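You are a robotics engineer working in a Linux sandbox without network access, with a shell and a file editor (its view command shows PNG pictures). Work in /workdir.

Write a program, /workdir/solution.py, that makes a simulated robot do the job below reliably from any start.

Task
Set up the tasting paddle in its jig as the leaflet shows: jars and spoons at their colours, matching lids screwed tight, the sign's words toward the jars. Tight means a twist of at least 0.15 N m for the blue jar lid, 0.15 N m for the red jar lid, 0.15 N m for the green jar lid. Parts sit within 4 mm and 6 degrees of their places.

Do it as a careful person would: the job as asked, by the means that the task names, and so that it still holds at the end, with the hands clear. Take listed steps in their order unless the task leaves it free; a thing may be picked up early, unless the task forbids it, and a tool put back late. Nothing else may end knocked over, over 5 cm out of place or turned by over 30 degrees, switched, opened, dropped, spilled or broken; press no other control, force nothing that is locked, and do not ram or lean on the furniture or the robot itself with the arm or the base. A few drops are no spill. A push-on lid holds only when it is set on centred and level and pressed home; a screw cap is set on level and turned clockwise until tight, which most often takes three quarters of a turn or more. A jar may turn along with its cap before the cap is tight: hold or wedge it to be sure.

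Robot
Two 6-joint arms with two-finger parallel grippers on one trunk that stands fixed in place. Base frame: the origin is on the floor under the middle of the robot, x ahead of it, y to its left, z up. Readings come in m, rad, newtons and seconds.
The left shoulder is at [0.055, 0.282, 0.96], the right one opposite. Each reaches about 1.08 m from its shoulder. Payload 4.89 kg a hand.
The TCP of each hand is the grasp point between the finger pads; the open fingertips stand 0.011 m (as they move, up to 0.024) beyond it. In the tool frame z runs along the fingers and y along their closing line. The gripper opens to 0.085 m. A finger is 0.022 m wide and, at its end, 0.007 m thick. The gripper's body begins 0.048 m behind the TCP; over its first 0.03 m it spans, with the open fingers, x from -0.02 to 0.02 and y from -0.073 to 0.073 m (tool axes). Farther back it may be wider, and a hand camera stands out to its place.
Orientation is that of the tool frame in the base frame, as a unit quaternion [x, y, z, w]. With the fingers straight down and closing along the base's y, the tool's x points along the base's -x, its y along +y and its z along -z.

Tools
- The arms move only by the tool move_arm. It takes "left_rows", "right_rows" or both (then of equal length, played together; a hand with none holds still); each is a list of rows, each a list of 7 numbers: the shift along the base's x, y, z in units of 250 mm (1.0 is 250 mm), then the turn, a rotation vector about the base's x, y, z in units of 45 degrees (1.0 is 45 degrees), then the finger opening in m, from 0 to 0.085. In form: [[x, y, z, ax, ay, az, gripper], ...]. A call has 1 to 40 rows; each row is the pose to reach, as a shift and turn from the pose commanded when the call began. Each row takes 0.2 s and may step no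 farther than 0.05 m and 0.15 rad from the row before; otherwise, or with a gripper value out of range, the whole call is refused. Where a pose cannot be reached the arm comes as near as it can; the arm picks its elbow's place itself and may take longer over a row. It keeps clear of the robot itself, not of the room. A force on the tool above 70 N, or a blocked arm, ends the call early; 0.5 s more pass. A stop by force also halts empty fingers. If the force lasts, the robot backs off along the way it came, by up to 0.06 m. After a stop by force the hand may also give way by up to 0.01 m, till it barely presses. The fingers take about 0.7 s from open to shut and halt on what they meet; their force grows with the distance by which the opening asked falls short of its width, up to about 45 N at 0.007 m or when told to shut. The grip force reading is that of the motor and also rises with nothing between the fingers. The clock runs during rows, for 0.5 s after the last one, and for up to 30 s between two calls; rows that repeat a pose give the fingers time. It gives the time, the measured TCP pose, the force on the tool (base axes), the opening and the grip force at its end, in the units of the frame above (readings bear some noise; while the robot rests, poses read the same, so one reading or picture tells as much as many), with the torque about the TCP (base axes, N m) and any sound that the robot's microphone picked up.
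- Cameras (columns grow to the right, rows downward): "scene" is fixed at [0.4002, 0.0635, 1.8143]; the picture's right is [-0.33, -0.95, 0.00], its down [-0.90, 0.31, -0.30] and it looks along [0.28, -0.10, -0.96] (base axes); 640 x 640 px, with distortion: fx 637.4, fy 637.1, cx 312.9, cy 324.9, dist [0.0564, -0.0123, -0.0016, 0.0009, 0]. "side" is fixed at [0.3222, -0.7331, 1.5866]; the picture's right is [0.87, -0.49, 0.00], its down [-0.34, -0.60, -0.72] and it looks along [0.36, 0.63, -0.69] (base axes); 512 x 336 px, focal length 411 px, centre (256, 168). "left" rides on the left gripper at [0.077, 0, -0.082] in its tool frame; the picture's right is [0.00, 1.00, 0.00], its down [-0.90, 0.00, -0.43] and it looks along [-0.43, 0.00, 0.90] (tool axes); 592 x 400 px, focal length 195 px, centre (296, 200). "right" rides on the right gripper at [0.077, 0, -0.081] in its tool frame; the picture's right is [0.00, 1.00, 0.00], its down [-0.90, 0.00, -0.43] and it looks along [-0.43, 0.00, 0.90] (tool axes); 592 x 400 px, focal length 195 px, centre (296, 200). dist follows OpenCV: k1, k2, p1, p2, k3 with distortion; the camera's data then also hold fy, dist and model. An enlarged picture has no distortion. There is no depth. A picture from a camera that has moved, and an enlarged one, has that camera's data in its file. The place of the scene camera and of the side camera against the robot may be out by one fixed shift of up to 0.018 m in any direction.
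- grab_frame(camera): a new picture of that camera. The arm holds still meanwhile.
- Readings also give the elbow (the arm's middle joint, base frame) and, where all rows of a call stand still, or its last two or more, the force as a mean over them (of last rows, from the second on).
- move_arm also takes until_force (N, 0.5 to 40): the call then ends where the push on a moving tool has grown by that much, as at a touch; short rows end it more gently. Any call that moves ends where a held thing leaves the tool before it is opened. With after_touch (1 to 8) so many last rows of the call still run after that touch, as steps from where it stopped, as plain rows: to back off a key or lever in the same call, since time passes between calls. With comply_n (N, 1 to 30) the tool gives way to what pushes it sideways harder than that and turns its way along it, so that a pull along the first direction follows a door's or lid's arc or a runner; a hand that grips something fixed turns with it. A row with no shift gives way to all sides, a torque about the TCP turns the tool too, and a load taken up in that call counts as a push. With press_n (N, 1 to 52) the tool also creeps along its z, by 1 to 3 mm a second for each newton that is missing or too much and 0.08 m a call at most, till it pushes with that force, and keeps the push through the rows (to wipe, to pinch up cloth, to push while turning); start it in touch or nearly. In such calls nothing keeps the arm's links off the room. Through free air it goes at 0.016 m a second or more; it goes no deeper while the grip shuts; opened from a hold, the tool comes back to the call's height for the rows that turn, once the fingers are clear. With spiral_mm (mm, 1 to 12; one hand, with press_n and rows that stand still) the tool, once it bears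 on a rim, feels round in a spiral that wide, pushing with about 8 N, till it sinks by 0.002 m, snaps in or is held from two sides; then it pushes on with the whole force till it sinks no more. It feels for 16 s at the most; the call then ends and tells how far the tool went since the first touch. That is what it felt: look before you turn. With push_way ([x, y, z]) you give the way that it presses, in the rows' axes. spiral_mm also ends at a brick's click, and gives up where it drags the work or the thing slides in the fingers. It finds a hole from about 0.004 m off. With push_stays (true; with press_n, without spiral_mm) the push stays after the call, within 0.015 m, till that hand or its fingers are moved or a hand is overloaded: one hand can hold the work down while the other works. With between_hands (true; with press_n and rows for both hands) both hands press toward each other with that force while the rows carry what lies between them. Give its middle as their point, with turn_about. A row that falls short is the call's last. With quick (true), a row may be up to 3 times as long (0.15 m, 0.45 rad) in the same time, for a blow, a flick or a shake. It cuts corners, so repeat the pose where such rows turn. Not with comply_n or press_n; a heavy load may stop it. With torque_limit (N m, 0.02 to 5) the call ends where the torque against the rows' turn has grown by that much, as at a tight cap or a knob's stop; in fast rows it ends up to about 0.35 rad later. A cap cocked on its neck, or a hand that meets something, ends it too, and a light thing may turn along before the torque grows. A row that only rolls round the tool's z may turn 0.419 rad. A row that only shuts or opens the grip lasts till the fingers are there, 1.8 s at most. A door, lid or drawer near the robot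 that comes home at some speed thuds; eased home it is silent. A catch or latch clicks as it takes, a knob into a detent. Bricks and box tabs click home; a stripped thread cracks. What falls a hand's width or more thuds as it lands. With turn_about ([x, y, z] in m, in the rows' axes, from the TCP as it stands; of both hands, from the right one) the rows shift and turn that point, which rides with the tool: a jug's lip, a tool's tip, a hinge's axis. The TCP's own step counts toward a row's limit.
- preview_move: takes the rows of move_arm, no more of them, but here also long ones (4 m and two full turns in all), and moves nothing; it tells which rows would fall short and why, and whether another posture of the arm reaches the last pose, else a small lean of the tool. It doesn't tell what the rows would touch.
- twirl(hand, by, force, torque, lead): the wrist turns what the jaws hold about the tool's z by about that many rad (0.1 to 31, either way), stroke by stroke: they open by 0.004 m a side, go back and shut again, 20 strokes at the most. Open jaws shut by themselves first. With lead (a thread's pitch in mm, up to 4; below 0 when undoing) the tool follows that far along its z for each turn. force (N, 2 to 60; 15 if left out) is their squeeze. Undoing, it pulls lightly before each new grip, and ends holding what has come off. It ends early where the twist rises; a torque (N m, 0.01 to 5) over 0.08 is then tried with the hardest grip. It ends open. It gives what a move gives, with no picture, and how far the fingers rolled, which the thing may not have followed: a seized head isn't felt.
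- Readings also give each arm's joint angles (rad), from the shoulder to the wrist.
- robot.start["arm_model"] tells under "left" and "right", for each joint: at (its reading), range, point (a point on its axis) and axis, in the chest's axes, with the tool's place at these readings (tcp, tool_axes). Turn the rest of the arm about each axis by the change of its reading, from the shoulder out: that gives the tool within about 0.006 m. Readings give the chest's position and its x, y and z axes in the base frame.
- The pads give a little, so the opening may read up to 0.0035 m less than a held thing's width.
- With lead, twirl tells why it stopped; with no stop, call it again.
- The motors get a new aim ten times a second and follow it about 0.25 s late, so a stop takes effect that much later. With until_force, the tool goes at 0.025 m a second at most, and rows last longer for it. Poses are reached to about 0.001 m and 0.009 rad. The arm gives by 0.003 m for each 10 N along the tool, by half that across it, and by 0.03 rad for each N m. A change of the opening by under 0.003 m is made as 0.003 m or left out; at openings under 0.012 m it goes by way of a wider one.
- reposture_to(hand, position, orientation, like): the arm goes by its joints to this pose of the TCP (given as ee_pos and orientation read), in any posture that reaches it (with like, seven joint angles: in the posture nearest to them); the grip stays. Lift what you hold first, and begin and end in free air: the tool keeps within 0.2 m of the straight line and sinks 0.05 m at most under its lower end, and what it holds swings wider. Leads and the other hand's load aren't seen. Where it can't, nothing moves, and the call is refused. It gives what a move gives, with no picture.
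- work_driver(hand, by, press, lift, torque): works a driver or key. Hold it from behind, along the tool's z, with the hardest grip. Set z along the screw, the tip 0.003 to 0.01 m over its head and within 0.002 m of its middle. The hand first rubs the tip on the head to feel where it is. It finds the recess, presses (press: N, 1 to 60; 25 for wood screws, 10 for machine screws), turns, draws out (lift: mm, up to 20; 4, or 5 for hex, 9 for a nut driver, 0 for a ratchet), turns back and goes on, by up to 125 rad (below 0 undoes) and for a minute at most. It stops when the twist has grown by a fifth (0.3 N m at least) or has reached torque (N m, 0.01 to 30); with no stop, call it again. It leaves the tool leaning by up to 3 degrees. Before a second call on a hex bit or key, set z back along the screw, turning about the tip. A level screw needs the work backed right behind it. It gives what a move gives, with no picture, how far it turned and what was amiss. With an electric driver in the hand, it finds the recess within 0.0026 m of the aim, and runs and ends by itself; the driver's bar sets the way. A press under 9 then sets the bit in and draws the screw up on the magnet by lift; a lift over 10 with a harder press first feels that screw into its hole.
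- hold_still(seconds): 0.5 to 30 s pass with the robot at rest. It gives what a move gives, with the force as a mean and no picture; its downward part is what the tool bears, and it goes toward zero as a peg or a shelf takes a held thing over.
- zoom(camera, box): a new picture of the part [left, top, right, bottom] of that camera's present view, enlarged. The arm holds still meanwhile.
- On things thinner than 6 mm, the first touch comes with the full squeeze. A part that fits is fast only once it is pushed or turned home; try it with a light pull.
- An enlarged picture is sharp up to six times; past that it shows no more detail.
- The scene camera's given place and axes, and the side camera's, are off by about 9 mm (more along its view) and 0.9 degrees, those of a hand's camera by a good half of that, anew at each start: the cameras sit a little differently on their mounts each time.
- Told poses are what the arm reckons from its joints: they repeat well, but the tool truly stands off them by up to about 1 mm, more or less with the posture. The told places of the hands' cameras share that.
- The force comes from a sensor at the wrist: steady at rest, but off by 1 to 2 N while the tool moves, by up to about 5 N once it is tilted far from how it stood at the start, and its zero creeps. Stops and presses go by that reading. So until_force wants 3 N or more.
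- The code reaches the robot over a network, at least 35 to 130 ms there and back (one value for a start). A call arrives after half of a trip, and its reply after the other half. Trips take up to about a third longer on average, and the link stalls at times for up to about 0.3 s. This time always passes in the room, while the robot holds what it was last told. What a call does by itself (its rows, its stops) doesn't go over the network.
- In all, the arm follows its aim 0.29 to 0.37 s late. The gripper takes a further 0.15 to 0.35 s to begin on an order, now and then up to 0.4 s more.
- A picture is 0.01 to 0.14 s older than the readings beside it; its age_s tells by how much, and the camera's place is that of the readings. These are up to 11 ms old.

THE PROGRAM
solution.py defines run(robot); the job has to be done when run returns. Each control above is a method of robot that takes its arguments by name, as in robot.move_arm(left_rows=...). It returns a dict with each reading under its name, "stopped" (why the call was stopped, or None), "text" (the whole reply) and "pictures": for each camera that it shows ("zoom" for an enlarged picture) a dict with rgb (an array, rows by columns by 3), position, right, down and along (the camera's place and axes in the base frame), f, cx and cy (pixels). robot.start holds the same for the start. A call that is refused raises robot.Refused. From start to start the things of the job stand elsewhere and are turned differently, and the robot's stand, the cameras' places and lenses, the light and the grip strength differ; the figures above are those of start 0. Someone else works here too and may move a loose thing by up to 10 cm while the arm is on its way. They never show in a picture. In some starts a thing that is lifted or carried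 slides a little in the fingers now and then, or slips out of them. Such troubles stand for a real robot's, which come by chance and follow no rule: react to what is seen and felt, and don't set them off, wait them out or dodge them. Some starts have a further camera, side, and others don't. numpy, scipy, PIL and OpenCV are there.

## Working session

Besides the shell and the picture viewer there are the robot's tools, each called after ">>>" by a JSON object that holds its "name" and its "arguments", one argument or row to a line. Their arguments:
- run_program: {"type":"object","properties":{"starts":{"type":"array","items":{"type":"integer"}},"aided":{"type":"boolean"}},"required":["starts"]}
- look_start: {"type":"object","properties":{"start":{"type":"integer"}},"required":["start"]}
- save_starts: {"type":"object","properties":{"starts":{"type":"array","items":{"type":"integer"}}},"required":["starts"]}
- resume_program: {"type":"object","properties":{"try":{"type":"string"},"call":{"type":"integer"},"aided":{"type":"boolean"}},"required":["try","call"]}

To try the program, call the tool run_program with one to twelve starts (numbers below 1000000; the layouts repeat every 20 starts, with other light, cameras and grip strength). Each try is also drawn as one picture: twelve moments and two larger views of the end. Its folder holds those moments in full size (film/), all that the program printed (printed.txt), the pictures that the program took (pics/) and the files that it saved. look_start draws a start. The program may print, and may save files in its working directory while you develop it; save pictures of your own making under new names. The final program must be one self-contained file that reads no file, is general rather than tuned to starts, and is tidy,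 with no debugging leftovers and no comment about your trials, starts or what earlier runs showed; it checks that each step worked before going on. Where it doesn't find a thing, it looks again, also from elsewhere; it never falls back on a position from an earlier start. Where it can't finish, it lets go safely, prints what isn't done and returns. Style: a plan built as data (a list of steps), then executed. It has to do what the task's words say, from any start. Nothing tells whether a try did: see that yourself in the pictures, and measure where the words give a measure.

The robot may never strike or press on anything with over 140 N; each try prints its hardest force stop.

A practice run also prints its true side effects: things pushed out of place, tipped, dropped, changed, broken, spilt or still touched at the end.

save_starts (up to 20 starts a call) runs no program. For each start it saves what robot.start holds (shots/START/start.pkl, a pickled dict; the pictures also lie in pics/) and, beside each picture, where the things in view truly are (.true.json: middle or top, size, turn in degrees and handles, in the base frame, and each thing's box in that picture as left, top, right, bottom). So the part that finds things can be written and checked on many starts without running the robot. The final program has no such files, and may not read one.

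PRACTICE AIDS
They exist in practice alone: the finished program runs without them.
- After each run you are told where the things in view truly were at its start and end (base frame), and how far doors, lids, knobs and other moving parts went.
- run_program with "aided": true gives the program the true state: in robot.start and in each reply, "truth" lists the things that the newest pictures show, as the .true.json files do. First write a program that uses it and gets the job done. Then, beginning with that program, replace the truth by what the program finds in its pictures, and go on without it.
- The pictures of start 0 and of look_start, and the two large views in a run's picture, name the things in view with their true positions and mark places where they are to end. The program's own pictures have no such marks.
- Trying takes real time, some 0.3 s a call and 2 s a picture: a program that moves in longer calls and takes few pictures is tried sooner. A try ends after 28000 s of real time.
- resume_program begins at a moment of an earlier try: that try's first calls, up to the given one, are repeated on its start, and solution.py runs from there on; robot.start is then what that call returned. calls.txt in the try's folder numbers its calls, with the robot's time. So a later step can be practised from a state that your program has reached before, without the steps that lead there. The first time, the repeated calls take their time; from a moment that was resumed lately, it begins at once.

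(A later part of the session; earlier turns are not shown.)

```bash
cd /workdir && sed -n 1045,1400p solution.py
```

```text
# ---------------------------------------------------------------- moving and looking

TRUNK = box((-0.3, 0.19), (-0.5, 0.5), (0, 1.1))
# Detours: how far the hand draws back toward the shoulder at either end of a way, and how far it rises.
PULLS = [(0, 0), (0.06, 0), (0, 0.06), (0.06, 0.06), (0.14, 0), (0, 0.14), (0.14, 0.14)]
RISES = [0, 0.02, 0.04, 0.065, 0.09, 0.14]
# Where to search, from the paddle's middle, and the way from which to look.
STATIONS = [(-0.05, 0.28, 0), (-0.05, -0.28, 0), (-0.2, 0.25, -60), (-0.2, -0.25, 60), (-0.12, 0.0, 0),
            (-0.08, 0.42, 40), (-0.08, -0.42, -40), (0.03, 0.12, 0), (0.03, -0.12, 0),
            (-0.1, 0.25, 80), (-0.1, -0.25, -80)]


class Worker:
    """Both arms, with clear moves and looks over the bench."""

    def __init__(self, robot):
        self.robot = robot
        self.arms = [Arm(robot, "left"), Arm(robot, "right")]
        self.bench = None
        self.trunk = Solids([TRUNK])

    def other(self, arm):
        return self.arms[arm is self.arms[0]]

    def nearest(self, point):
        """The arm on a point's side of the paddle."""
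        return self.arms[int(point[1] < self.bench.paddle.pose[1, 3] / 2)]

    def room(self, arm, tool, obstacles, points):
        """The gap that the arm keeps in a tool pose, and its joint angles; the gap is -1 if it is out of reach."""
        placed = carry(tool, points)
        gap = obstacles.gap(placed)
        joints = arm.solve(tool) if gap > 0 else None
        if joints is None:
            return -1.0, None
        spine = arm.spine(joints)
        return min(gap, obstacles.gap(spine) - 0.06, self.trunk.gap(placed), 0.64 - np.abs(spine[:, 1]).max()), joints

    def clear_ways(self, arm, target):
        """The corners of clear ways to a tool pose, the lowest first; the last one passes high over everything."""
        ends, points = (arm.goal, target), arm.points()
        shoulder = carry(arm.chest, arm.model["point"][0])

        def over(rise, pulls):
            level = max(end[2, 3] for end in ends) + rise
            return [ends[0], *(shift(*(pull * unit((shoulder - end[:3, 3])[:2])), level - end[2, 3]) @ end
                               for end, pull in zip(ends, pulls)), ends[1]]

        if self.bench is not None:
            obstacles = self.bench.obstacles()
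            for corners in [ends] + [over(rise, pulls) for pulls, rise in product(PULLS, RISES)]:
                on_the_way = [each for a, b in zip(corners, corners[1:]) for each in arm.line(a, b, 0.1, 0.4)]
                in_reach = all(arm.solve(each, 0.2) is not None for each in on_the_way)
                if in_reach and self.is_clear(corners, points, obstacles):
                    yield corners
        yield over(max(0.0, 1.02 - max(end[2, 3] for end in ends)), (0.0, 0.0))

    def try_travel(self, arm, target):
        """Go to a tool pose, if there is a way. Gives whether there was."""
        if np.allclose(arm.goal, target, atol=1e-3):
            return True
        for corners in islice(self.clear_ways(arm, target), 8):
            poses = [each for a, b in zip(corners, corners[1:]) if not np.allclose(a, b, atol=1e-4)
                     for each in arm.line(a, b, 0.035 if arm.load is None else 0.025)]
            if arm.can_play(poses):
                stopped = arm.play(poses + [target])
                if stopped:
                    raise Trouble(f"the {arm.side} arm was stopped on its way: {stopped}")
                return True
        return False

    def travel(self, arm, target):
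        if not self.try_travel(arm, target):
            raise Trouble(f"the {arm.side} arm found no way")

    @staticmethod
    def is_clear(corners, points, obstacles):
        """Whether a way keeps a good gap, which near its ends need be no more than it is there."""
        ends = [(end[:3, 3], obstacles.gap(carry(end, points)) - 0.003) for end in (corners[0], corners[-1])]
        for a, b in zip(corners, corners[1:]):
            for tool in Arm.line(a, b, 0.015):
                wanted = min([0.016] + [gap + 0.2 * length(tool[:3, 3] - place) for place, gap in ends])
                if obstacles.gap(carry(tool, points)) < wanted:
                    return False
        return True

    def park(self, arm):
        if not np.allclose(arm.goal, arm.rest, atol=0.01):
            self.travel(arm, arm.rest)

    def viewpoints(self, arm, target, ways, slants, distance, *left_out):
        """Tool poses, by the way they look, from which the camera has a free sight of a point."""
        other = self.other(arm)
        hand = [carry(other.goal, piece) for piece in hand_pieces(other.opening)]
        obstacles, sight = self.bench.obstacles(), Solids(self.bench.bodies(self.bench.paddle, *left_out) + hand)
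        limbs = np.vstack([other.spine(other.joints), carry(other.goal, other.points()[::20])])
        for way in ways:
            for slant in slants:
                tool = arm.aim(target, way * DEG, slant * DEG, distance)
                gap, joints = self.room(arm, tool, obstacles, arm.points())
                if gap < 0.025 or sight.hide((tool @ arm.mount)[:3, 3], target)[0]:
                    continue
                own = np.vstack([arm.spine(joints), carry(tool, arm.points()[::20])])
                if np.linalg.norm(own[:, None] - limbs, axis=2).min() > 0.15:
                    yield way, tool
                    break

    def look_twice(self, arm, target, radius, distance, way, *left_out):
        """Two views of a point, from either side of a way if they can be had."""
        self.park(self.other(arm))
        views, used = [], []
        for offsets in ((35, 20, 55, 0, 75, 100, -20), (-35, -20, -55, 0, -75, -100, 55, 75, 100)):
            ways = [way - arm.sign * offset for offset in offsets]
            ways = [each for each in ways if abs(each) < 150 and all(abs(each - taken) > 45 for taken in used)]
            for found, tool in self.viewpoints(arm, target, ways, (46, 36, 55), distance, *left_out):
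                if self.try_travel(arm, tool):
                    views.append(arm.look(target, radius))
                    used.append(found)
                    break
        return views

    def search(self, parts):
        """Look where the parts were last seen, then all over the table, until they are found."""
        paddle = self.bench.paddle
        places = [(np.r_[part.last_seen[:2], paddle.pose[2, 3]], way)
                  for part in parts if part.last_seen is not None for way in (0, 50 * np.sign(part.last_seen[1]))]
        for target, way in places + [(paddle.at(x, y, 0), way) for x, y, way in STATIONS]:
            if all(part.pose is not None for part in parts):
                return
            views = self.look_twice(self.nearest(target), target, 0.17, 0.42, way)
            if len(views) == 2:
                self.bench.observe(views)

    def measure(self, arm, part):
        """Look closely at a loose part. Gives whether it is still about where it was."""
        for way in (0, -50 * arm.sign):
            views = self.look_twice(arm, part.pose[:3, 3], part.half_height + 0.04, 0.26, way, part)
            if len(views) == 2 and self.bench.refit(part, views):
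                return True
        part.lose()
        return False

    def spot_paddle(self):
        """Guesses of where the paddle is: from the fixed cameras, then from the hands'."""
        for camera in ("scene", "side"):
            if camera in self.robot.start["pictures"]:
                yield Paddle.find(View(self.robot.grab_frame(camera=camera)["pictures"][camera]))
        for arm, x in product(self.arms, (0.75, 0.65, 0.85)):
            target = np.array([x, 0.03 * arm.sign, PADDLE_LEVEL])
            self.park(self.other(arm))
            if self.try_travel(arm, shift(z=0.05) @ arm.aim(target, 0, 30 * DEG, 0.42)):
                yield Paddle.find(arm.look(target, 0.22))

    def calibrate(self, arm):
        """Learn how the hand's camera sits on its mount, and where the paddle is, from views of the paddle."""
        self.park(self.other(arm))
        paddle, views = self.bench.paddle, []
        for way, slant, distance in ((0, 22, 0.29), (-40, 42, 0.3), (-90, 26, 0.28), (0, 48, 0.32), (0, 6, 0.27),
                                     (50, 20, 0.28), (90, -8, 0.28)):
            target = paddle.at(-0.015, 0, 0)
            for _, tool in self.viewpoints(arm, target, [way * arm.sign], (slant, slant + 10), distance):
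                if self.try_travel(arm, tool):
                    views.append(arm.look(target, 0.105 if abs(way) < 45 else 0.13))
                    if len(views) == 1:
                        paddle = Paddle.find(views[0]) or paddle
        if len(views) < 4:
            return None

        def placing(numbers):
            where = paddle.pose @ nudge(np.r_[numbers[6:9], 0, 0, numbers[9]])
            return [inverse(view.told @ nudge(numbers[:6])) @ where for view in views]

        numbers, shares = fit_edges(views, paddle.outline, placing, [0.006] * 3 + [0.012] * 3 + [0.01] * 3 + [0.02],
                                    (0.018, 0.014, 0.01, 0.008, 0.006, 0.004, 0.003, 0.002, 0.0015, 0.0015))
        if np.median(shares) < GOOD_FIT:
            return None
        arm.mount_error = nudge(numbers[:6])
        paddle.pose = paddle.pose @ nudge(np.r_[numbers[6:9], 0, 0, numbers[9]])
        for view in views:
            view.pose = view.told @ arm.mount_error
        arm.white = np.median(np.vstack([paddle.white(view) for view in views]), 0)
        return paddle


# ---------------------------------------------------------------- the job

APPROACH = 0.05         # how far back the hand waits before it takes a part
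HOVER = 0.014           # how far over its seat's rim a part is measured
FREE_X = -0.135         # the middle of the board's strip in front of the paddle, in the paddle's frame
TIGHT = 0.19            # N m at the wrist as the mean of four strokes, safely above the 0.15 that a lid needs
TIGHTENING = [(11, 12), (12, 14), (12, 16), (13, 16)]      # N down and N sideways, round by round
ATTEMPTS = 6

# Carrying a part from an origin to a target with one of its grasps.
Move = namedtuple("Move", "cost arm number width opening origin grasp target")


class Job(Worker):
    """The steps of the plan. Each raises Trouble if it can't be done."""

    def find_paddle(self):
        for arm in self.arms:
            self.park(arm)
        for guess in self.spot_paddle():
            if guess is None:
                continue
            self.bench = Bench(guess)
            found = []
            for arm in self.arms:
                paddle = self.calibrate(arm)
                if paddle is None:
                    break
                self.bench.paddle = paddle
                found.append(paddle.pose[:3, 3])
            else:
                paddle.pose[:3, 3] = np.mean(found, 0)
                return
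            self.bench = None
        raise Trouble("the paddle was not found")

    def survey(self):
        self.search(self.bench.parts.values())

    def install(self, name):
        """Bring a part to its seat, and start over from wherever it is if that fails."""
        part, reason = self.bench.parts[name], "it did not get to its seat"
        for _ in range(ATTEMPTS):
            if part.seated or isinstance(reason, DeadEnd):
                break
            try:
                self.attempt(part)
            except (Trouble, self.robot.Refused) as trouble:
                print(f"{name}: {trouble}")
                reason = trouble
                self.let_go()
        if not part.seated:
            raise Trouble(reason)

    def attempt(self, part):
        """Move a part once: to its seat, or to a place from which it can be taken there."""
        self.search([part])
        if part.pose is None:
            raise DeadEnd("it was not found")
        arm = self.nearest(part.pose[:3, 3])
        if not self.measure(arm, part):
            raise Trouble("it is no longer where it was")
        in_seat = self.bench.in_seat(part)
        if in_seat and not isinstance(part, Lid):
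            return self.confirm(arm, part)
        move, direct = self.route(part, arm)
        arm = move.arm
        self.grab(part, move)
        if not in_seat:
            self.lift(arm)
            if not (direct or part.stands_in_slot(move.target)):
                return self.put_down(arm, move.target)
            self.insert(arm, move.target)
        if isinstance(part, Lid):
            self.screw(arm)
        self.release(arm)
        if direct:
            self.confirm(arm, part)

    # ---- choosing how to take a part

    def rate(self, arm, tool, width, headroom, obstacles, margins):
        """The cost of holding a part in a tool pose, and the opening with which to come or go."""
        yaw = yaw_of(tool @ inverse(pointing()))
        if abs(yaw) > 140 * DEG or tool[2, 2] > -0.45:
            return np.inf, None
        shut = obstacles.gap(carry(tool, hand_points(round(1000 * width))))
        if shut < 0.001:
            return np.inf, None
        best = np.inf, None
        for rank, margin in enumerate(margins):
            points = hand_points(round(1000 * (width + 2 * margin)))
            gap, joints = self.room(arm, tool, obstacles, np.vstack([points, points[::3] - Z * APPROACH / 2]))
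            if gap > 0.001 and arm.solve(shift(z=headroom) @ tool) is not None:
                stretched, lying, narrow = np.maximum(0.0, [0.75 - joints[3], tool[2, 2] + 0.7, 0.005 - gap])
                cost = rank + 0.3 * abs(yaw) + 4 * stretched + 8 * lying + 400 * narrow
                best = min(best, (cost, width + 2 * margin))
                if gap > 0.005:
                    break
        return best

    def route(self, part, preferred):
        """The next move on a part's shortest route to its seat, by way of free spots if need be."""
        obstacles, grasps = self.bench.obstacles(part), list(part.grasps())
        places = {"start": part.pose, "seat": part.seat(self.bench.paddle), **dict(enumerate(self.free_spots(part)))}

        @lru_cache(maxsize=None)
        def hold(place, arm, number):
            (tool, width, _), margins = grasps[number], (0.005,) if place == "seat" else (0.009, 0.005)
            alike = [places[place] @ turn(Z * angle) for angle in part.turns]
            return min(((*self.rate(arm, where @ tool, width, part.headroom, obstacles, margins), where)
                        for where in alike), key=lambda entry: entry[0])

        def move(start, end):
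            best = Move(np.inf, *[None] * 7)
            straight = end == "seat" and isinstance(part, Lid)
            for arm, (number, (tool, width, cost)) in product(self.arms, enumerate(grasps[:1] if straight else grasps)):
                cost += 3 * (arm is not preferred) + 2 * part.taken.count((arm, number))
                if cost < best.cost and cost + hold(start, arm, number)[0] < best.cost:
                    (taking, opening, origin), (leaving, _, target) = hold(start, arm, number), hold(end, arm, number)
                    if cost + taking + leaving < best.cost:
                        best = Move(cost + taking + leaving, arm, number, width, opening, origin, tool, target)
            return best

        goals, others = ["seat"], list(places)[2:]
        while goals:
            best = min((move("start", goal) for goal in goals), key=lambda each: each.cost)
            if best.arm is not None:
                part.taken.append((best.arm, best.number))
                return best, goals == ["seat"]
            goals = [spot for spot in others if any(move(spot, goal).arm for goal in goals)]
            others = [spot for spot in others if spot not in goals]
        raise DeadEnd("there is no way to take it")

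    def free_spots(self, part):
        """Poses in which a part can be left: in its holder, and two for each stance on the board before the paddle."""
        others, row = Solids(self.bench.bodies(part)), self.bench.paddle.rows[part.colour]
        places = [self.bench.paddle.pose @ shift(FREE_X, y, BOARD)
                  for y in sorted(np.linspace(-0.15, 0.15, 7), key=lambda y: abs(y - row / 2))]
        spots = [] if part.slot is None else [part.slot]
        for stance in part.stances:
            spots += [place @ stance for place in places if others.gap(carry(place @ stance, part.points)) > 0.025][:2]
        return spots

    # ---- taking and leaving

    def grab(self, part, move):
        arm, tool = move.arm, move.origin @ move.grasp
        self.park(self.other(arm))
        arm.set_grip(move.opening)
        self.travel(arm, tool @ shift(z=-APPROACH))
        self.last_look(arm, part)
        arm.go(tool, step=0.006, until_force=6)
        if length((arm.goal - tool)[:3, 3]) > 0.004:
            arm.go(tool @ shift(z=-APPROACH), step=0.015)
            raise Trouble("the fingers met something on the way down")
        if isinstance(part, Spoon) and tilt_of(part.pose) > 45 * DEG:       # reach down to what it lies on
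            arm.go(shift(z=-0.006) @ arm.goal, step=0.001, until_force=4)
            arm.go(shift(z=0.001) @ arm.goal)
        if not arm.close_on(move.width):
            arm.set_grip(move.opening)
            arm.go(tool @ shift(z=-APPROACH), step=0.015)
            raise Trouble("the fingers did not close on it")
        arm.load, arm.origin, part.pose = (part, inverse(arm.goal) @ move.origin), move.origin, None

    def lift(self, arm):
        """Lift the held part. One from near the table's edge stays low until it is in over the board."""
        paddle, others = self.bench.paddle.pose, Solids(self.bench.bodies())
        inward = FREE_X - carry(inverse(paddle), arm.origin[:3, 3])[0]
        at_edge = inward > 0.03
        up = arm.origin[:3, 2] if tilt_of(arm.origin) < 10 * DEG else Z
        arm.go(pose(up * (0.015 + (0 if at_edge else arm.load[0].sink))) @ arm.goal, step=0.008)
```

```bash
cd /workdir && sed -n 1400,1680p solution.py
```

```text
        arm.go(pose(up * (0.015 + (0 if at_edge else arm.load[0].sink))) @ arm.goal, step=0.008)
        self.check_load(arm)
        for share, aside in product((1, 0.6), (0, 0.04, -0.04)) if at_edge else ():
            end = pose(paddle[:3, :3] @ (share * inward, aside, 0)) @ arm.goal
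            if others.gap(carry(end, arm.points())) > 0.01 and self.is_clear([arm.goal, end], arm.points(), others):
                arm.go(end, step=0.012)
                return self.check_load(arm)

    def last_look(self, arm, part):
        """Make sure that a part still lies under the hand."""
        view = arm.look(part.pose[:3, 3], part.half_height + 0.025)
        self.bench.screen([view], part)
        if self.bench.shown(part, view, part.pose) > 0.3:
            where, (share,) = fit_pose(part, [view], part.pose, [0.002] * 3 + [0.03] * 3, REACHES)
            if share < 0.4 or length((where - part.pose)[:2, 3]) > 0.005:
                part.lose()
                raise Trouble("it was moved")

    @staticmethod
    def check_load(arm):
        part = arm.load[0]
        if arm.opening < 0.4 * part.width:
            raise Trouble("it slipped out of the fingers")

    def release(self, arm):
        """Open the fingers and draw back, leaving the part where it is."""
        part, held = arm.load
        part.pose, arm.load = part.tidy(arm.goal @ held), None
        arm.set_grip(min(WIDE_OPEN, arm.opening + 0.011))
        arm.go(arm.goal @ shift(z=-APPROACH), step=0.012)

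    def lower(self, arm, where):
        """Lower the held part to a pose, feeling for the opening if it meets a rim. Gives whether it got there."""
        def left():
            self.check_load(arm)
            return (arm.measured @ held)[2, 3] - where[2, 3]

        part, held = arm.load
        enough = 0.0045 + 0.3 * part.sink
        stopped = arm.go(shift(z=-0.008) @ where @ inverse(held), step=0.0025, until_force=5)
        if left() > 0.0045 or not stopped:
            arm.play([arm.goal] * 8, press_n=7, push_way=[0, 0, -1])
        if left() > enough:
            arm.play([arm.goal] * 8, press_n=7, push_way=[0, 0, -1], spiral_mm=3)
        return left() < enough

    def put_down(self, arm, *spots):
        """Leave the held part on the first of some spots that the arm can get to."""
        part, held = arm.load
        for spot in spots:
            if self.try_travel(arm, shift(z=0.012 + part.sink) @ spot @ inverse(held)):
                self.lower(arm, spot)
                return self.release(arm)
        raise Trouble("there is no way to put it down")

    @staticmethod
    def as_held(arm, where):
        """A pose for the held part; for a round part, turned as that is now."""
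        part, held = arm.load
        return where @ turn(Z * yaw_of(inverse(where) @ arm.goal @ held)) if isinstance(part, RoundPart) else where

    def let_go(self):
        """After a trouble: put back what a hand still holds, and note where a dropped part must be."""
        for arm in self.arms:
            if arm.load is None:
                continue
            part, held = arm.load
            arm.play([arm.goal] * 3)
            try:
                self.check_load(arm)
                if arm.origin is None:
                    self.release(arm)
                    part.pose = part.home(self.bench.paddle)
                else:
                    self.park(self.other(arm))
                    spots = [spot for spot in self.free_spots(part) if spot[:3, 2] @ (arm.goal @ held)[:3, 2] > 0.85]
                    self.put_down(arm, *(self.as_held(arm, spot) for spot in spots), arm.origin)
            except Trouble:
                if arm.opening >= 0.4 * part.width:
                    arm.go(shift(z=-0.15) @ arm.goal, step=0.004, until_force=4)
                self.release(arm)
                part.lose()

    # ---- seating

    def watch(self, arm, point):
        """Bring the other hand's camera to look at a point under this hand."""
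        witness = self.other(arm)
        ways = [-witness.sign * way for way in (0, 15, 30, -15, 45, 60)]
        for distance in (0.4, 0.47, 0.55):
            for _, tool in self.viewpoints(witness, point, ways, (55, 48, 40), distance):
                if self.try_travel(witness, tool):
                    return witness
        return None

    def measure_load(self, arm, witness):
        """Find how the part sits in the fingers, measured against the paddle."""
        part, held = arm.load
        where = arm.goal @ held
        middle = carry(where, -Z * min(part.half_height, 0.035))
        views = [arm.look(middle, 0.075)]
        if witness is not None:
            views.append(witness.look(middle, 0.075))
            views[1].hands += [carry(arm.goal, piece) for piece in hand_pieces(arm.opening)]
        views = [view for view in views if self.bench.anchor(view, part.bodies(where))] or views
        self.bench.screen(views, part)
        views = [view for view in views if self.bench.shown(part, view, where) > 0.2]
        if not views:
            return
        frame = pose(where[:3, 3], arm.goal[:3, :3])
        across = unit(np.cross(frame[:3, 1], Z))
        shifts = box(np.arange(-7, 8) * 0.002, np.arange(-15, 6) * 0.002, (0,)) @ np.stack([across, Z, Z])
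        ranked = []
        for angle in np.arange(-6, 7) * 4 * DEG:
            guess = frame @ turn(Y * angle) @ inverse(frame) @ where
            scores = sum(contrast(view, part, guess, shifts) for view in views)
            ranked.append((scores.max() - 0.3 * abs(angle), pose(shifts[scores.argmax()]) @ guess))
        ranked.sort(key=lambda entry: -entry[0])
        spreads = (0.004, 0.002, 0.004, 0.015, 0.06, 0.01)      # the pads leave it free only to slide and swing
        fits = [fit_pose(part, views, guess, spreads, REACHES, pose(guess[:3, 3], frame[:3, :3]))
                for guess in [where] + [guess for _, guess in ranked[:2]]]
        where, shares = max(fits, key=lambda fit: sum(fit[1]))
        if np.mean(shares) > 0.5:
            arm.load = part, inverse(arm.goal) @ where

    def line_up(self, arm, seat):
        """Hold the part just over its seat, as the cameras see it. Gives the seat, turned as the part is."""
        part = arm.load[0]
        hover = shift(z=part.sink + HOVER + (0.008 if isinstance(part, Lid) else 0))
        self.travel(arm, hover @ seat @ inverse(arm.load[1]))
        self.check_load(arm)
        witness = self.watch(arm, carry(hover @ seat, -Z * part.half_height))
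        for _ in range(4):
            self.measure_load(arm, witness)
            seat = self.as_held(arm, seat)
            tool = hover @ seat @ inverse(arm.load[1])
            change = inverse(arm.goal) @ tool
            askew = isinstance(part, Lid) and tilt_of(tool @ pointing()) > 6 * DEG
            if askew or arm.solve(tool, 0.2) is None:
                raise Trouble("it sits askew in the fingers")
            arm.go(tool, step=0.004)
            self.check_load(arm)
            if length(change[:3, 3]) < 0.004 and length(rotation_vector(change)) < 3 * DEG:
                break
        self.park(self.other(arm))
        if not np.allclose(arm.goal, tool, atol=1e-3):
            arm.go(tool, step=0.004)
        return seat

    def insert(self, arm, seat):
        for _ in range(3):
            seat = self.line_up(arm, seat)
            above = arm.goal[2, 3]
            if self.lower(arm, seat):
                return
            arm.go(shift(z=above - arm.goal[2, 3]) @ arm.goal, step=0.006)
        raise Trouble("it did not go into its seat")

    def screw(self, arm):
        """Run the lid down under a light push, then wedge the jar against its recess and tighten."""
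        part, held = arm.load
        arm.origin = None
        axis = shift(*carry(arm.goal, X * held[0, 3])[:2])
        seated = (part.home(self.bench.paddle) @ grasp(0, 0, part.width, part.lowest - 0.001))[2, 3]

        def regrip(yaw, height):
            """Gives the twist that the wrist reads with the fingers open."""
            tool = axis @ shift(z=height) @ pointing(yaw)
            arm.set_grip(part.width + 0.011)
            arm.go(tool, step=0.01)
            if not np.allclose(arm.goal, tool):     # the arm has sprung back from its push
                arm.go(tool, step=0.01)
            zero = arm.read("wrist_torque")[2]
            if not arm.close_on(part.width):
                raise Trouble("it is not on its jar")
            return zero

        def stroke(angle, step, press, aside=0.0):
            arm.play([axis @ turn(-Z * angle * t) @ inverse(axis) @ arm.goal @ shift(y=aside * t)
                      for t in np.linspace(0, 1, int(angle / step) + 3)[1:]], press_n=press)

        left = 360 * DEG
        while left > 30 * DEG:
            if left < 360 * DEG:
                regrip(min(125 * DEG, left - 60 * DEG), seated + PITCH * left / (360 * DEG))
            angle = min(yaw_of(arm.goal @ pointing()) + 125 * DEG, left)
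            stroke(angle, 0.14, 5)
            left -= angle
        twists = []
        for press, wedge in TIGHTENING:
            zero = regrip(60 * DEG, seated)
            stroke(0, 1, press, 0.0004 * wedge)
            for _ in range(9):
                missing = wedge + arm.read("ft_force") @ arm.goal[:3, 1]
                stroke(14 * DEG, 0.06, press, np.clip(0.0003 * missing, -0.001, 0.001))
                twists.append(arm.read("wrist_torque")[2] - zero)
                tight = len(twists) >= 5 and np.mean(twists[-4:]) > TIGHT
                if tight or arm.goal[2, 3] < seated - 0.008:
                    break
            arm.go(axis @ shift(z=arm.goal[2, 3] + 0.002) @ pose(axes=arm.goal[:3, :3]), step=0.002)
            if tight:
                return
        raise Trouble("it did not get tight")

    def confirm(self, arm, part):
        """Look whether a part sits in its seat."""
        part.pose = part.home(self.bench.paddle)
        for way in (0, -40 * arm.sign):
            views = self.look_twice(arm, part.pose[:3, 3] + Z * 0.005, 0.08, 0.28, way, part)
            if views:
                self.bench.follow(views)
                part.seated = self.bench.is_home(part, views)
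            if views and part.seated:
                return
        raise Trouble("it is not seen sitting in its seat")

    def inspect(self):
        """Look the finished paddle over, and bring back what has left its seat."""
        middle = self.bench.paddle.at(0.015, 0, JAR_TOP)
        arm = self.nearest(middle)
        views = self.look_twice(arm, middle, 0.15, 0.36, 0, *self.bench.parts.values())
        if views:
            self.bench.follow(views)
        for part in self.bench.parts.values():
            if part.seated and not isinstance(part, Jar) and not (views and self.bench.is_home(part, views)):
                try:
                    self.confirm(arm, part)
                except Trouble:
                    self.install(part.name)

    def clear_hands(self):
        self.let_go()
        for arm in self.arms:
            self.park(arm)


# ---------------------------------------------------------------- the plan

Step = namedtuple("Step", "name action arguments needs")


def stage(*names_and_needs):
    """Steps that install some parts. Each comes twice: one that was hemmed in or hidden may be free by then."""
    return 2 * [Step(name, Job.install, (name,), needs) for name, needs in names_and_needs]


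COLOURS = ("blue", "red", "green")
PLAN = [Step("find the paddle", Job.find_paddle, (), None),
        Step("find the parts", Job.survey, (), "find the paddle"),
        *stage(*((f"{colour} jar", "find the paddle") for colour in COLOURS)),
        *stage(*((f"{colour} lid", f"{colour} jar") for colour in COLOURS)),
        *stage(*((f"{colour} spoon", "find the paddle") for colour in COLOURS)),
        *stage(("sign", "find the paddle")),
        Step("look it over", Job.inspect, (), "find the paddle"),
        Step("clear the hands", Job.clear_hands, (), None)]


def run(robot):
    job, undone = Job(robot), {}
    for step in PLAN:
        try:
            if step.needs in undone:
                raise Trouble(f"it needs the step '{step.needs}'")
            step.action(job, *step.arguments)
            undone.pop(step.name, None)
        except (Trouble, robot.Refused) as trouble:
            undone[step.name] = trouble
    for name, reason in undone.items():
        print(f"Not done: {name} ({reason}).")
    if not undone:
        print("The paddle is set up.")
```

>>> {"name": "run_program", "arguments": {
  "starts": [3002,3007,3016,3018,3019,3008,3001,3003,3006,3010,3014,3017],
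  "aided": false
}}

```text
start 3002: the program ran to its end; ended at 1057 s after 494 calls; force stops 0; side effects: none; picture: runs/031_start3002/film.png
truly, at the start (base frame, m): blue sample jar middle [0.723, 0.343, 0.773], turned -42.0 degrees; blue tasting spoon middle [0.863, -0.195, 0.798], turned -90.0 degrees; red sample jar middle [0.847, 0.407, 0.773], turned -178.0 degrees; red tasting spoon middle [0.863, -0.075, 0.798], turned -90.0 degrees; green sample jar middle [0.586, 0.368, 0.762], turned 88.0 degrees; green tasting spoon middle [0.863, -0.135, 0.798], turned -90.0 degrees; tasting sign middle [0.883, 0.385, 0.8], turned -90.0 degrees; blue jar lid middle [0.685, 0.002, 0.755], turned 178.0 degrees; red jar lid middle [0.791, -0.192, 0.755], turned -43.0 degrees; green jar lid middle [0.703, -0.079, 0.755], turned -2.0 degrees; tasting board middle [0.775, 0.125, 0.752], turned -90.0 degrees; walnut paddle middle [0.81, 0.125, 0.761], turned -90.0 degrees
truly, at the end (base frame, m): blue sample jar middle [0.793, 0.205, 0.783], turned -91.0 degrees; blue tasting spoon middle [0.827, 0.17, 0.807], turned -90.0 degrees; red sample jar middle [0.793, 0.127, 0.783], turned 114.0 degrees; red tasting spoon middle [0.827, 0.092, 0.807], turned -90.0 degrees; green sample jar middle [0.793, 0.049, 0.783], turned 63.0 degrees; green tasting spoon middle [0.827, 0.014, 0.807], turned -90.0 degrees; tasting sign middle [0.858, 0.126, 0.81], turned -90.0 degrees; blue jar lid middle [0.793, 0.205, 0.805], turned 108.0 degrees; red jar lid middle [0.793, 0.127, 0.805], turned -112.0 degrees; green jar lid middle [0.793, 0.049, 0.805], turned -71.0 degrees; orange t-shirt middle [0.765, -0.578, 0.768], its own corners (two of the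 hem, then the upper outer ends) [[0.767, -0.534, 0.742], [0.755, -0.604, 0.741], [0.831, -0.555, 0.751], [0.795, -0.504, 0.741]], the middle of its top edge [0.799, -0.522, 0.754], 19% lying open
blue jar: it was moved
The paddle is set up.

start 3007: the program ran to its end; ended at 1008 s after 465 calls; force stops 0; side effects: none; picture: runs/031_start3007/film.png
truly, at the start (base frame, m): blue sample jar middle [0.792, 0.261, 0.773], turned -174.0 degrees; blue tasting spoon middle [0.913, -0.295, 0.798], turned -90.0 degrees; red sample jar middle [0.79, 0.406, 0.769], turned 4.0 degrees; red tasting spoon middle [0.913, -0.175, 0.798], turned -90.0 degrees; green sample jar middle [0.7, 0.249, 0.773], turned 0.0 degrees; green tasting spoon middle [0.913, -0.235, 0.798], turned -90.0 degrees; tasting sign middle [0.933, 0.285, 0.8], turned -90.0 degrees; blue jar lid middle [0.673, -0.194, 0.755], turned 0.0 degrees; red jar lid middle [0.837, -0.318, 0.755], turned -155.0 degrees; green jar lid middle [0.835, -0.201, 0.755], turned -143.0 degrees; tasting board middle [0.825, 0.025, 0.752], turned -90.0 degrees; walnut paddle middle [0.86, 0.025, 0.761], turned -90.0 degrees
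truly, at the end (base frame, m): blue sample jar middle [0.843, 0.105, 0.783], turned 130.0 degrees; blue tasting spoon middle [0.876, 0.07, 0.807], turned -90.0 degrees; red sample jar middle [0.843, 0.027, 0.783], turned -46.0 degrees; red tasting spoon middle [0.879, -0.008, 0.807], turned -90.0 degrees; green sample jar middle [0.843, -0.051, 0.783], turned -74.0 degrees; green tasting spoon middle [0.879, -0.086, 0.807], turned -90.0 degrees; tasting sign middle [0.908, 0.026, 0.81], turned -90.0 degrees; blue jar lid middle [0.843, 0.105, 0.805], turned -55.0 degrees; red jar lid middle [0.843, 0.027, 0.805], turned 155.0 degrees; green jar lid middle [0.843, -0.051, 0.805], turned 159.0 degrees
The paddle is set up.

start 3016: the program ran to its end; ended at 940 s after 455 calls; force stops 0; side effects: none; picture: runs/031_start3016/film.png
truly, at the start (base frame, m): blue sample jar middle [0.79, 0.211, 0.773], turned -143.0 degrees; blue tasting spoon middle [0.863, -0.295, 0.798], turned -90.0 degrees; red sample jar middle [0.798, 0.283, 0.773], turned -117.0 degrees; red tasting spoon middle [0.863, -0.175, 0.798], turned -90.0 degrees; green sample jar middle [0.601, 0.185, 0.769], turned 66.0 degrees; green tasting spoon middle [0.863, -0.235, 0.798], turned -90.0 degrees; tasting sign middle [0.883, 0.285, 0.8], turned -90.0 degrees; blue jar lid middle [0.635, -0.183, 0.755], turned -138.0 degrees; red jar lid middle [0.741, -0.27, 0.755], turned -105.0 degrees; green jar lid middle [0.709, -0.172, 0.755], turned 26.0 degrees; tasting board middle [0.775, 0.025, 0.752], turned -90.0 degrees; walnut paddle middle [0.81, 0.025, 0.761], turned -90.0 degrees
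truly, at the end (base frame, m): blue sample jar middle [0.793, 0.105, 0.783], turned 146.0 degrees; blue tasting spoon middle [0.828, 0.07, 0.807], turned -90.0 degrees; red sample jar middle [0.794, 0.027, 0.783], turned 168.0 degrees; red tasting spoon middle [0.826, -0.008, 0.807], turned -90.0 degrees; green sample jar middle [0.793, -0.051, 0.783], turned -4.0 degrees; green tasting spoon middle [0.827, -0.086, 0.807], turned -90.0 degrees; tasting sign middle [0.858, 0.026, 0.81], turned -90.0 degrees; blue jar lid middle [0.793, 0.105, 0.805], turned 153.0 degrees; red jar lid middle [0.794, 0.027, 0.805], turned -175.0 degrees; green jar lid middle [0.793, -0.051, 0.805], turned -44.0 degrees
The paddle is set up.

start 3018: the program ran to its end; ended at 990 s after 481 calls; force stops 0; side effects: none; picture: runs/031_start3018/film.png
truly, at the start (base frame, m): blue sample jar middle [0.683, 0.303, 0.773], turned 2.0 degrees; blue tasting spoon middle [0.813, -0.245, 0.798], turned -90.0 degrees; red sample jar middle [0.687, 0.367, 0.773], turned 21.0 degrees; red tasting spoon middle [0.813, -0.125, 0.798], turned -90.0 degrees; green sample jar middle [0.604, 0.251, 0.773], turned -172.0 degrees; green tasting spoon middle [0.813, -0.185, 0.798], turned -90.0 degrees; tasting sign middle [0.833, 0.335, 0.8], turned -90.0 degrees; blue jar lid middle [0.571, -0.15, 0.754], turned 4.0 degrees; red jar lid middle [0.737, -0.2, 0.755], turned 14.0 degrees; green jar lid middle [0.701, -0.117, 0.755], turned -4.0 degrees; walnut paddle middle [0.76, 0.075, 0.761], turned -90.0 degrees; tasting board middle [0.725, 0.075, 0.752], turned -90.0 degrees
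truly, at the end (base frame, m): blue sample jar middle [0.744, 0.155, 0.783], turned 13.0 degrees; blue tasting spoon middle [0.778, 0.121, 0.807], turned -90.0 degrees; red sample jar middle [0.744, 0.077, 0.783], turned -48.0 degrees; red tasting spoon middle [0.78, 0.042, 0.807], turned -90.0 degrees; green sample jar middle [0.743, -0.001, 0.783], turned 122.0 degrees; green tasting spoon middle [0.778, -0.035, 0.807], turned -90.0 degrees; tasting sign middle [0.808, 0.077, 0.81], turned -90.0 degrees; blue jar lid middle [0.744, 0.155, 0.805], turned -70.0 degrees; red jar lid middle [0.744, 0.077, 0.805], turned -56.0 degrees; green jar lid middle [0.743, -0.001, 0.805], turned -25.0 degrees; orange t-shirt middle [0.715, -0.628, 0.768], its own corners (two of the hem, then the upper outer ends) [[0.717, -0.584, 0.742], [0.705, -0.654, 0.741], [0.781, -0.605, 0.751], [0.745, -0.554, 0.741]], the middle of its top edge [0.749, -0.572, 0.754], 19% lying open
blue jar: the left arm was stopped on its way: stopped in row 10 (left hand): the held thing left the tool; the commanded pose is now the measured one
The paddle is set up.

start 3019: the program ran to its end; ended at 994 s after 472 calls; force stops 0; side effects: none; picture: runs/031_start3019/film.png
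truly, at the start (base frame, m): blue sample jar middle [0.587, 0.298, 0.773], turned -21.0 degrees; blue tasting spoon middle [0.763, -0.195, 0.798], turned -90.0 degrees; red sample jar middle [0.652, 0.495, 0.771], turned -124.0 degrees; red tasting spoon middle [0.763, -0.075, 0.798], turned -90.0 degrees; green sample jar middle [0.501, 0.361, 0.765], turned 159.0 degrees; green tasting spoon middle [0.763, -0.135, 0.798], turned -90.0 degrees; tasting sign middle [0.783, 0.385, 0.8], turned -90.0 degrees; blue jar lid middle [0.523, -0.047, 0.755], turned -126.0 degrees; red jar lid middle [0.655, -0.175, 0.755], turned -90.0 degrees; green jar lid middle [0.66, -0.069, 0.755], turned 163.0 degrees; tasting board middle [0.675, 0.125, 0.752], turned -90.0 degrees; walnut paddle middle [0.71, 0.125, 0.761], turned -90.0 degrees
truly, at the end (base frame, m): blue sample jar middle [0.693, 0.204, 0.783], turned -88.0 degrees; blue tasting spoon middle [0.728, 0.171, 0.807], turned -90.0 degrees; red sample jar middle [0.693, 0.127, 0.783], turned 134.0 degrees; red tasting spoon middle [0.727, 0.092, 0.807], turned -90.0 degrees; green sample jar middle [0.693, 0.049, 0.783], turned 107.0 degrees; green tasting spoon middle [0.726, 0.015, 0.807], turned -90.0 degrees; tasting sign middle [0.757, 0.127, 0.81], turned -90.0 degrees; blue jar lid middle [0.693, 0.204, 0.805], turned -174.0 degrees; red jar lid middle [0.693, 0.127, 0.805], turned -144.0 degrees; green jar lid middle [0.693, 0.049, 0.805], turned 156.0 degrees; orange t-shirt middle [0.665, -0.578, 0.768], its own corners (two of the hem, then the upper outer ends) [[0.667, -0.534, 0.742], [0.655, -0.604, 0.741], [0.731, -0.555, 0.751], [0.695, -0.504, 0.741]], the middle of its top edge [0.699,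 -0.522, 0.754], 19% lying open
The paddle is set up.

start 3008: the program ran to its end; ended at 960 s after 459 calls; force stops 0; side effects: none; picture: runs/031_start3008/film.png
truly, at the start (base frame, m): blue sample jar middle [0.556, 0.286, 0.773], turned 179.0 degrees; blue tasting spoon middle [0.713, -0.245, 0.798], turned -90.0 degrees; red sample jar middle [0.569, 0.403, 0.773], turned 32.0 degrees; red tasting spoon middle [0.713, -0.125, 0.798], turned -90.0 degrees; green sample jar middle [0.464, 0.267, 0.77], turned 177.0 degrees; green tasting spoon middle [0.713, -0.185, 0.798], turned -90.0 degrees; tasting sign middle [0.733, 0.335, 0.8], turned -90.0 degrees; blue jar lid middle [0.504, -0.126, 0.755], turned -85.0 degrees; red jar lid middle [0.636, -0.316, 0.747], turned -65.0 degrees; green jar lid middle [0.62, -0.135, 0.755], turned -90.0 degrees; walnut paddle middle [0.66, 0.075, 0.761], turned -90.0 degrees; tasting board middle [0.625, 0.075, 0.752], turned -90.0 degrees
truly, at the end (base frame, m): blue sample jar middle [0.643, 0.155, 0.783], turned 119.0 degrees; blue tasting spoon middle [0.678, 0.121, 0.807], turned -90.0 degrees; red sample jar middle [0.643, 0.077, 0.783], turned -33.0 degrees; red tasting spoon middle [0.678, 0.043, 0.807], turned -90.0 degrees; green sample jar middle [0.643, -0.001, 0.783], turned 120.0 degrees; green tasting spoon middle [0.679, -0.035, 0.807], turned -90.0 degrees; tasting sign middle [0.708, 0.077, 0.81], turned -90.0 degrees; blue jar lid middle [0.643, 0.155, 0.805], turned -145.0 degrees; red jar lid middle [0.643, 0.077, 0.805], turned -55.0 degrees; green jar lid middle [0.643, -0.001, 0.805], turned -146.0 degrees; orange t-shirt middle [0.615, -0.628, 0.768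], its own corners (two of the hem, then the upper outer ends) [[0.617, -0.584, 0.742], [0.605, -0.654, 0.741], [0.681, -0.605, 0.751], [0.645, -0.554, 0.741]], the middle of its top edge [0.649, -0.572, 0.754], 19% lying open
The paddle is set up.

start 3001: the program ran to its end; ended at 965 s after 445 calls; force stops 0; side effects: none; picture: runs/031_start3001/film.png
truly, at the start (base frame, m): blue sample jar middle [0.778, 0.267, 0.773], turned -56.0 degrees; blue tasting spoon middle [0.863, -0.245, 0.798], turned -90.0 degrees; red sample jar middle [0.783, 0.42, 0.773], turned 16.0 degrees; red tasting spoon middle [0.863, -0.125, 0.798], turned -90.0 degrees; green sample jar middle [0.598, 0.306, 0.765], turned -117.0 degrees; green tasting spoon middle [0.863, -0.185, 0.798], turned -90.0 degrees; tasting sign middle [0.883, 0.335, 0.8], turned -90.0 degrees; blue jar lid middle [0.667, -0.096, 0.755], turned -102.0 degrees; red jar lid middle [0.726, -0.25, 0.755], turned 127.0 degrees; green jar lid middle [0.782, -0.141, 0.755], turned 152.0 degrees; orange t-shirt middle [0.765, -0.628, 0.768], its own corners (two of the hem, then the upper outer ends) [[0.767, -0.584, 0.742], [0.755, -0.654, 0.741], [0.831, -0.605, 0.751], [0.795, -0.554, 0.741]], the middle of its top edge [0.799, -0.572, 0.754], 19% lying open
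truly, at the end (base frame, m): blue sample jar middle [0.794, 0.155, 0.783], turned -125.0 degrees; blue tasting spoon middle [0.827, 0.12, 0.807], turned -90.0 degrees; red sample jar middle [0.793, 0.077, 0.783], turned -47.0 degrees; red tasting spoon middle [0.827, 0.042, 0.807], turned -90.0 degrees; green sample jar middle [0.793, -0.001, 0.783], turned -176.0 degrees; green tasting spoon middle [0.829, -0.035, 0.807], turned -90.0 degrees; tasting sign middle [0.858, 0.076, 0.81], turned -90.0 degrees; blue jar lid middle [0.794, 0.155, 0.805], turned -171.0 degrees; red jar lid middle [0.793, 0.077, 0.805], turned 65.0 degrees; green jar lid middle [0.793, -0.001, 0.805], turned 93.0 degrees; orange t-shirt middle [0.765, -0.628, 0.768], its own corners (two of the hem, then the upper outer ends) [[0.767, -0.584, 0.742], [0.755, -0.654, 0.741], [0.831, -0.605, 0.751], [0.795, -0.554, 0.741]], the middle of its top edge [0.799, -0.572, 0.754], 19% lying open
The paddle is set up.

start 3003: the program ran to its end; ended at 960 s after 457 calls; force stops 0; side effects: none; picture: runs/031_start3003/film.png
truly, at the start (base frame, m): blue sample jar middle [0.773, 0.308, 0.773], turned -179.0 degrees; blue tasting spoon middle [0.863, -0.245, 0.798], turned -90.0 degrees; red sample jar middle [0.725, 0.375, 0.773], turned 33.0 degrees; red tasting spoon middle [0.863, -0.125, 0.798], turned -90.0 degrees; green sample jar middle [0.63, 0.228, 0.773], turned 113.0 degrees; green tasting spoon middle [0.863, -0.185, 0.798], turned -90.0 degrees; tasting sign middle [0.883, 0.335, 0.8], turned -90.0 degrees; blue jar lid middle [0.688, -0.052, 0.755], turned 75.0 degrees; red jar lid middle [0.707, -0.233, 0.755], turned -80.0 degrees; green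 jar lid middle [0.77, -0.135, 0.755], turned -90.0 degrees; tasting board middle [0.775, 0.075, 0.752], turned -90.0 degrees; walnut paddle middle [0.81, 0.075, 0.761], turned -90.0 degrees
truly, at the end (base frame, m): blue sample jar middle [0.794, 0.155, 0.783], turned 111.0 degrees; blue tasting spoon middle [0.828, 0.12, 0.807], turned -90.0 degrees; red sample jar middle [0.793, 0.077, 0.783], turned -32.0 degrees; red tasting spoon middle [0.826, 0.043, 0.807], turned -90.0 degrees; green sample jar middle [0.793, -0.001, 0.783], turned 43.0 degrees; green tasting spoon middle [0.828, -0.035, 0.807], turned -90.0 degrees; tasting sign middle [0.856, 0.076, 0.81], turned -90.0 degrees; blue jar lid middle [0.794, 0.155, 0.805], turned 6.0 degrees; red jar lid middle [0.793, 0.077, 0.805], turned -146.0 degrees; green jar lid middle [0.793, -0.001, 0.805], turned -160.0 degrees; orange t-shirt middle [0.765, -0.628, 0.768], its own corners (two of the hem, then the upper outer ends) [[0.767, -0.584, 0.742], [0.755, -0.654, 0.741], [0.831, -0.605, 0.751], [0.795, -0.554, 0.741]], the middle of its top edge [0.799, -0.572, 0.754], 19% lying open
The paddle is set up.

start 3006: the program ran to its end; ended at 1013 s after 465 calls; force stops 0; side effects: none; picture: runs/031_start3006/film.png
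truly, at the start (base frame, m): blue sample jar middle [0.73, 0.227, 0.773], turned -14.0 degrees; blue tasting spoon middle [0.813, -0.295, 0.798], turned -90.0 degrees; red sample jar middle [0.709, 0.36, 0.773], turned 143.0 degrees; red tasting spoon middle [0.813, -0.175, 0.798], turned -90.0 degrees; green sample jar middle [0.576, 0.171, 0.773], turned 117.0 degrees; green tasting spoon middle [0.813, -0.235, 0.798], turned -90.0 degrees; tasting sign middle [0.833, 0.285, 0.8], turned -90.0 degrees; blue jar lid middle [0.614, -0.108, 0.755], turned 36.0 degrees; red jar lid middle [0.671, -0.272, 0.755], turned 145.0 degrees; green jar lid middle [0.707, -0.199, 0.755], turned -95.0 degrees; orange t-shirt middle [0.715, -0.678, 0.768], its own corners (two of the hem, then the upper outer ends) [[0.717, -0.634, 0.742], [0.705, -0.704, 0.741], [0.781, -0.655, 0.751], [0.745, -0.604, 0.741]], the middle of its top edge [0.749, -0.622, 0.754], 19% lying open
truly, at the end (base frame, m): blue sample jar middle [0.743, 0.105, 0.783], turned -72.0 degrees; blue tasting spoon middle [0.777, 0.071, 0.807], turned -90.0 degrees; red sample jar middle [0.743, 0.027, 0.783], turned 75.0 degrees; red tasting spoon middle [0.779, -0.008, 0.807], turned -90.0 degrees; green sample jar middle [0.743, -0.051, 0.783], turned 69.0 degrees; green tasting spoon middle [0.777, -0.085, 0.807], turned -90.0 degrees; tasting sign middle [0.807, 0.026, 0.81], turned -90.0 degrees; blue jar lid middle [0.743, 0.105, 0.805], turned -23.0 degrees; red jar lid middle [0.743, 0.027, 0.805], turned 72.0 degrees; green jar lid middle [0.743, -0.051, 0.805], turned -147.0 degrees; orange t-shirt middle [0.715, -0.678, 0.768], its own corners (two of the hem, then the upper outer ends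) [[0.717, -0.634, 0.742], [0.705, -0.704, 0.741], [0.781, -0.655, 0.751], [0.745, -0.604, 0.741]], the middle of its top edge [0.749, -0.622, 0.754], 19% lying open
The paddle is set up.

start 3010: the program ran to its end; ended at 934 s after 451 calls; force stops 0; side effects: none; picture: runs/031_start3010/film.png
truly, at the start (base frame, m): blue sample jar middle [0.713, 0.212, 0.773], turned -37.0 degrees; blue tasting spoon middle [0.813, -0.295, 0.798], turned -90.0 degrees; red sample jar middle [0.692, 0.351, 0.773], turned -104.0 degrees; red tasting spoon middle [0.813, -0.175, 0.798], turned -90.0 degrees; green sample jar middle [0.627, 0.267, 0.773], turned -55.0 degrees; green tasting spoon middle [0.813, -0.235, 0.798], turned -90.0 degrees; tasting sign middle [0.833, 0.285, 0.8], turned -90.0 degrees; blue jar lid middle [0.608, -0.168, 0.755], turned -164.0 degrees; red jar lid middle [0.734, -0.293, 0.755], turned -156.0 degrees; green jar lid middle [0.681, -0.164, 0.755], turned 84.0 degrees; walnut paddle middle [0.76, 0.025, 0.761], turned -90.0 degrees; tasting board middle [0.725, 0.025, 0.752], turned -90.0 degrees
truly, at the end (base frame, m): blue sample jar middle [0.744, 0.105, 0.783], turned -106.0 degrees; blue tasting spoon middle [0.779, 0.071, 0.807], turned -90.0 degrees; red sample jar middle [0.744, 0.027, 0.783], turned -172.0 degrees; red tasting spoon middle [0.778, -0.007, 0.807], turned -90.0 degrees; green sample jar middle [0.744, -0.051, 0.783], turned -122.0 degrees; green tasting spoon middle [0.778, -0.085, 0.807], turned -90.0 degrees; tasting sign middle [0.808, 0.027, 0.81], turned -90.0 degrees; blue jar lid middle [0.744, 0.105, 0.805], turned 127.0 degrees; red jar lid middle [0.744, 0.027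, 0.805], turned 136.0 degrees; green jar lid middle [0.744, -0.051, 0.805], turned -12.0 degrees; orange t-shirt middle [0.715, -0.678, 0.768], its own corners (two of the hem, then the upper outer ends) [[0.717, -0.634, 0.742], [0.705, -0.704, 0.741], [0.781, -0.655, 0.751], [0.745, -0.604, 0.741]], the middle of its top edge [0.749, -0.622, 0.754], 19% lying open
The paddle is set up.

start 3014: the program ran to its end; ended at 1057 s after 485 calls; force stops 0; side effects: none; picture: runs/031_start3014/film.png
truly, at the start (base frame, m): blue sample jar middle [0.72, 0.202, 0.773], turned -178.0 degrees; blue tasting spoon middle [0.813, -0.345, 0.798], turned -90.0 degrees; red sample jar middle [0.755, 0.39, 0.765], turned 173.0 degrees; red tasting spoon middle [0.813, -0.225, 0.798], turned -90.0 degrees; green sample jar middle [0.612, 0.168, 0.773], turned 94.0 degrees; green tasting spoon middle [0.813, -0.285, 0.798], turned -90.0 degrees; tasting sign middle [0.833, 0.235, 0.8], turned -90.0 degrees; blue jar lid middle [0.592, -0.211, 0.755], turned -176.0 degrees; red jar lid middle [0.659, -0.314, 0.755], turned 92.0 degrees; green jar lid middle [0.672, -0.206, 0.755], turned 42.0 degrees; tasting board middle [0.725, -0.025, 0.752], turned -90.0 degrees; walnut paddle middle [0.76, -0.025, 0.761], turned -90.0 degrees
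truly, at the end (base frame, m): blue sample jar middle [0.743, 0.055, 0.783], turned 122.0 degrees; blue tasting spoon middle [0.779, 0.02, 0.807], turned -90.0 degrees; red sample jar middle [0.743, -0.023, 0.783], turned 115.0 degrees; red tasting spoon middle [0.777, -0.058, 0.807], turned -90.0 degrees; green sample jar middle [0.743, -0.101, 0.783], turned 20.0 degrees; green tasting spoon middle [0.779, -0.135, 0.807], turned -90.0 degrees; tasting sign middle [0.807, -0.024, 0.81], turned -90.0 degrees; blue jar lid middle [0.743, 0.055, 0.805], turned 124.0 degrees; red jar lid middle [0.743, -0.023, 0.805], turned 34.0 degrees; green jar lid middle [0.743, -0.101, 0.805], turned -42.0 degrees; orange t-shirt middle [0.715, -0.728, 0.768], its own corners (two of the hem, then the upper outer ends) [[0.717, -0.684, 0.742], [0.705, -0.754, 0.741], [0.781, -0.705, 0.751], [0.745, -0.654, 0.741]], the middle of its top edge [0.749, -0.672, 0.754], 19% lying open
green jar: it was moved
The paddle is set up.

start 3017: the program ran to its end; ended at 1018 s after 470 calls; force stops 0; side effects: none; picture: runs/031_start3017/film.png
truly, at the start (base frame, m): blue sample jar middle [0.708, 0.305, 0.773], turned 48.0 degrees; blue tasting spoon middle [0.863, -0.195, 0.798], turned -90.0 degrees; red sample jar middle [0.729, 0.531, 0.765], turned 30.0 degrees; red tasting spoon middle [0.863, -0.075, 0.798], turned -90.0 degrees; green sample jar middle [0.631, 0.273, 0.773], turned 107.0 degrees; green tasting spoon middle [0.863, -0.135, 0.798], turned -90.0 degrees; tasting sign middle [0.883, 0.385, 0.8], turned -90.0 degrees; blue jar lid middle [0.682, -0.031, 0.755], turned -89.0 degrees; red jar lid middle [0.791, -0.19, 0.755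], turned -75.0 degrees; green jar lid middle [0.77, -0.085, 0.755], turned -90.0 degrees; tasting board middle [0.775, 0.125, 0.752], turned -90.0 degrees; walnut paddle middle [0.81, 0.125, 0.761], turned -90.0 degrees
truly, at the end (base frame, m): blue sample jar middle [0.795, 0.205, 0.783], turned -21.0 degrees; blue tasting spoon middle [0.828, 0.171, 0.807], turned -90.0 degrees; red sample jar middle [0.795, 0.127, 0.783], turned -39.0 degrees; red tasting spoon middle [0.829, 0.092, 0.807], turned -90.0 degrees; green sample jar middle [0.794, 0.049, 0.783], turned 37.0 degrees; green tasting spoon middle [0.829, 0.015, 0.807], turned -90.0 degrees; tasting sign middle [0.858, 0.127, 0.81], turned -90.0 degrees; blue jar lid middle [0.795, 0.205, 0.805], turned -159.0 degrees; red jar lid middle [0.795, 0.127, 0.805], turned -145.0 degrees; green jar lid middle [0.794, 0.049, 0.805], turned -159.0 degrees; orange t-shirt middle [0.765, -0.578, 0.768], its own corners (two of the hem, then the upper outer ends) [[0.767, -0.534, 0.742], [0.755, -0.604, 0.741], [0.831, -0.555, 0.751], [0.795, -0.504, 0.741]], the middle of its top edge [0.799, -0.522, 0.754], 19% lying open
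The paddle is set up.
```

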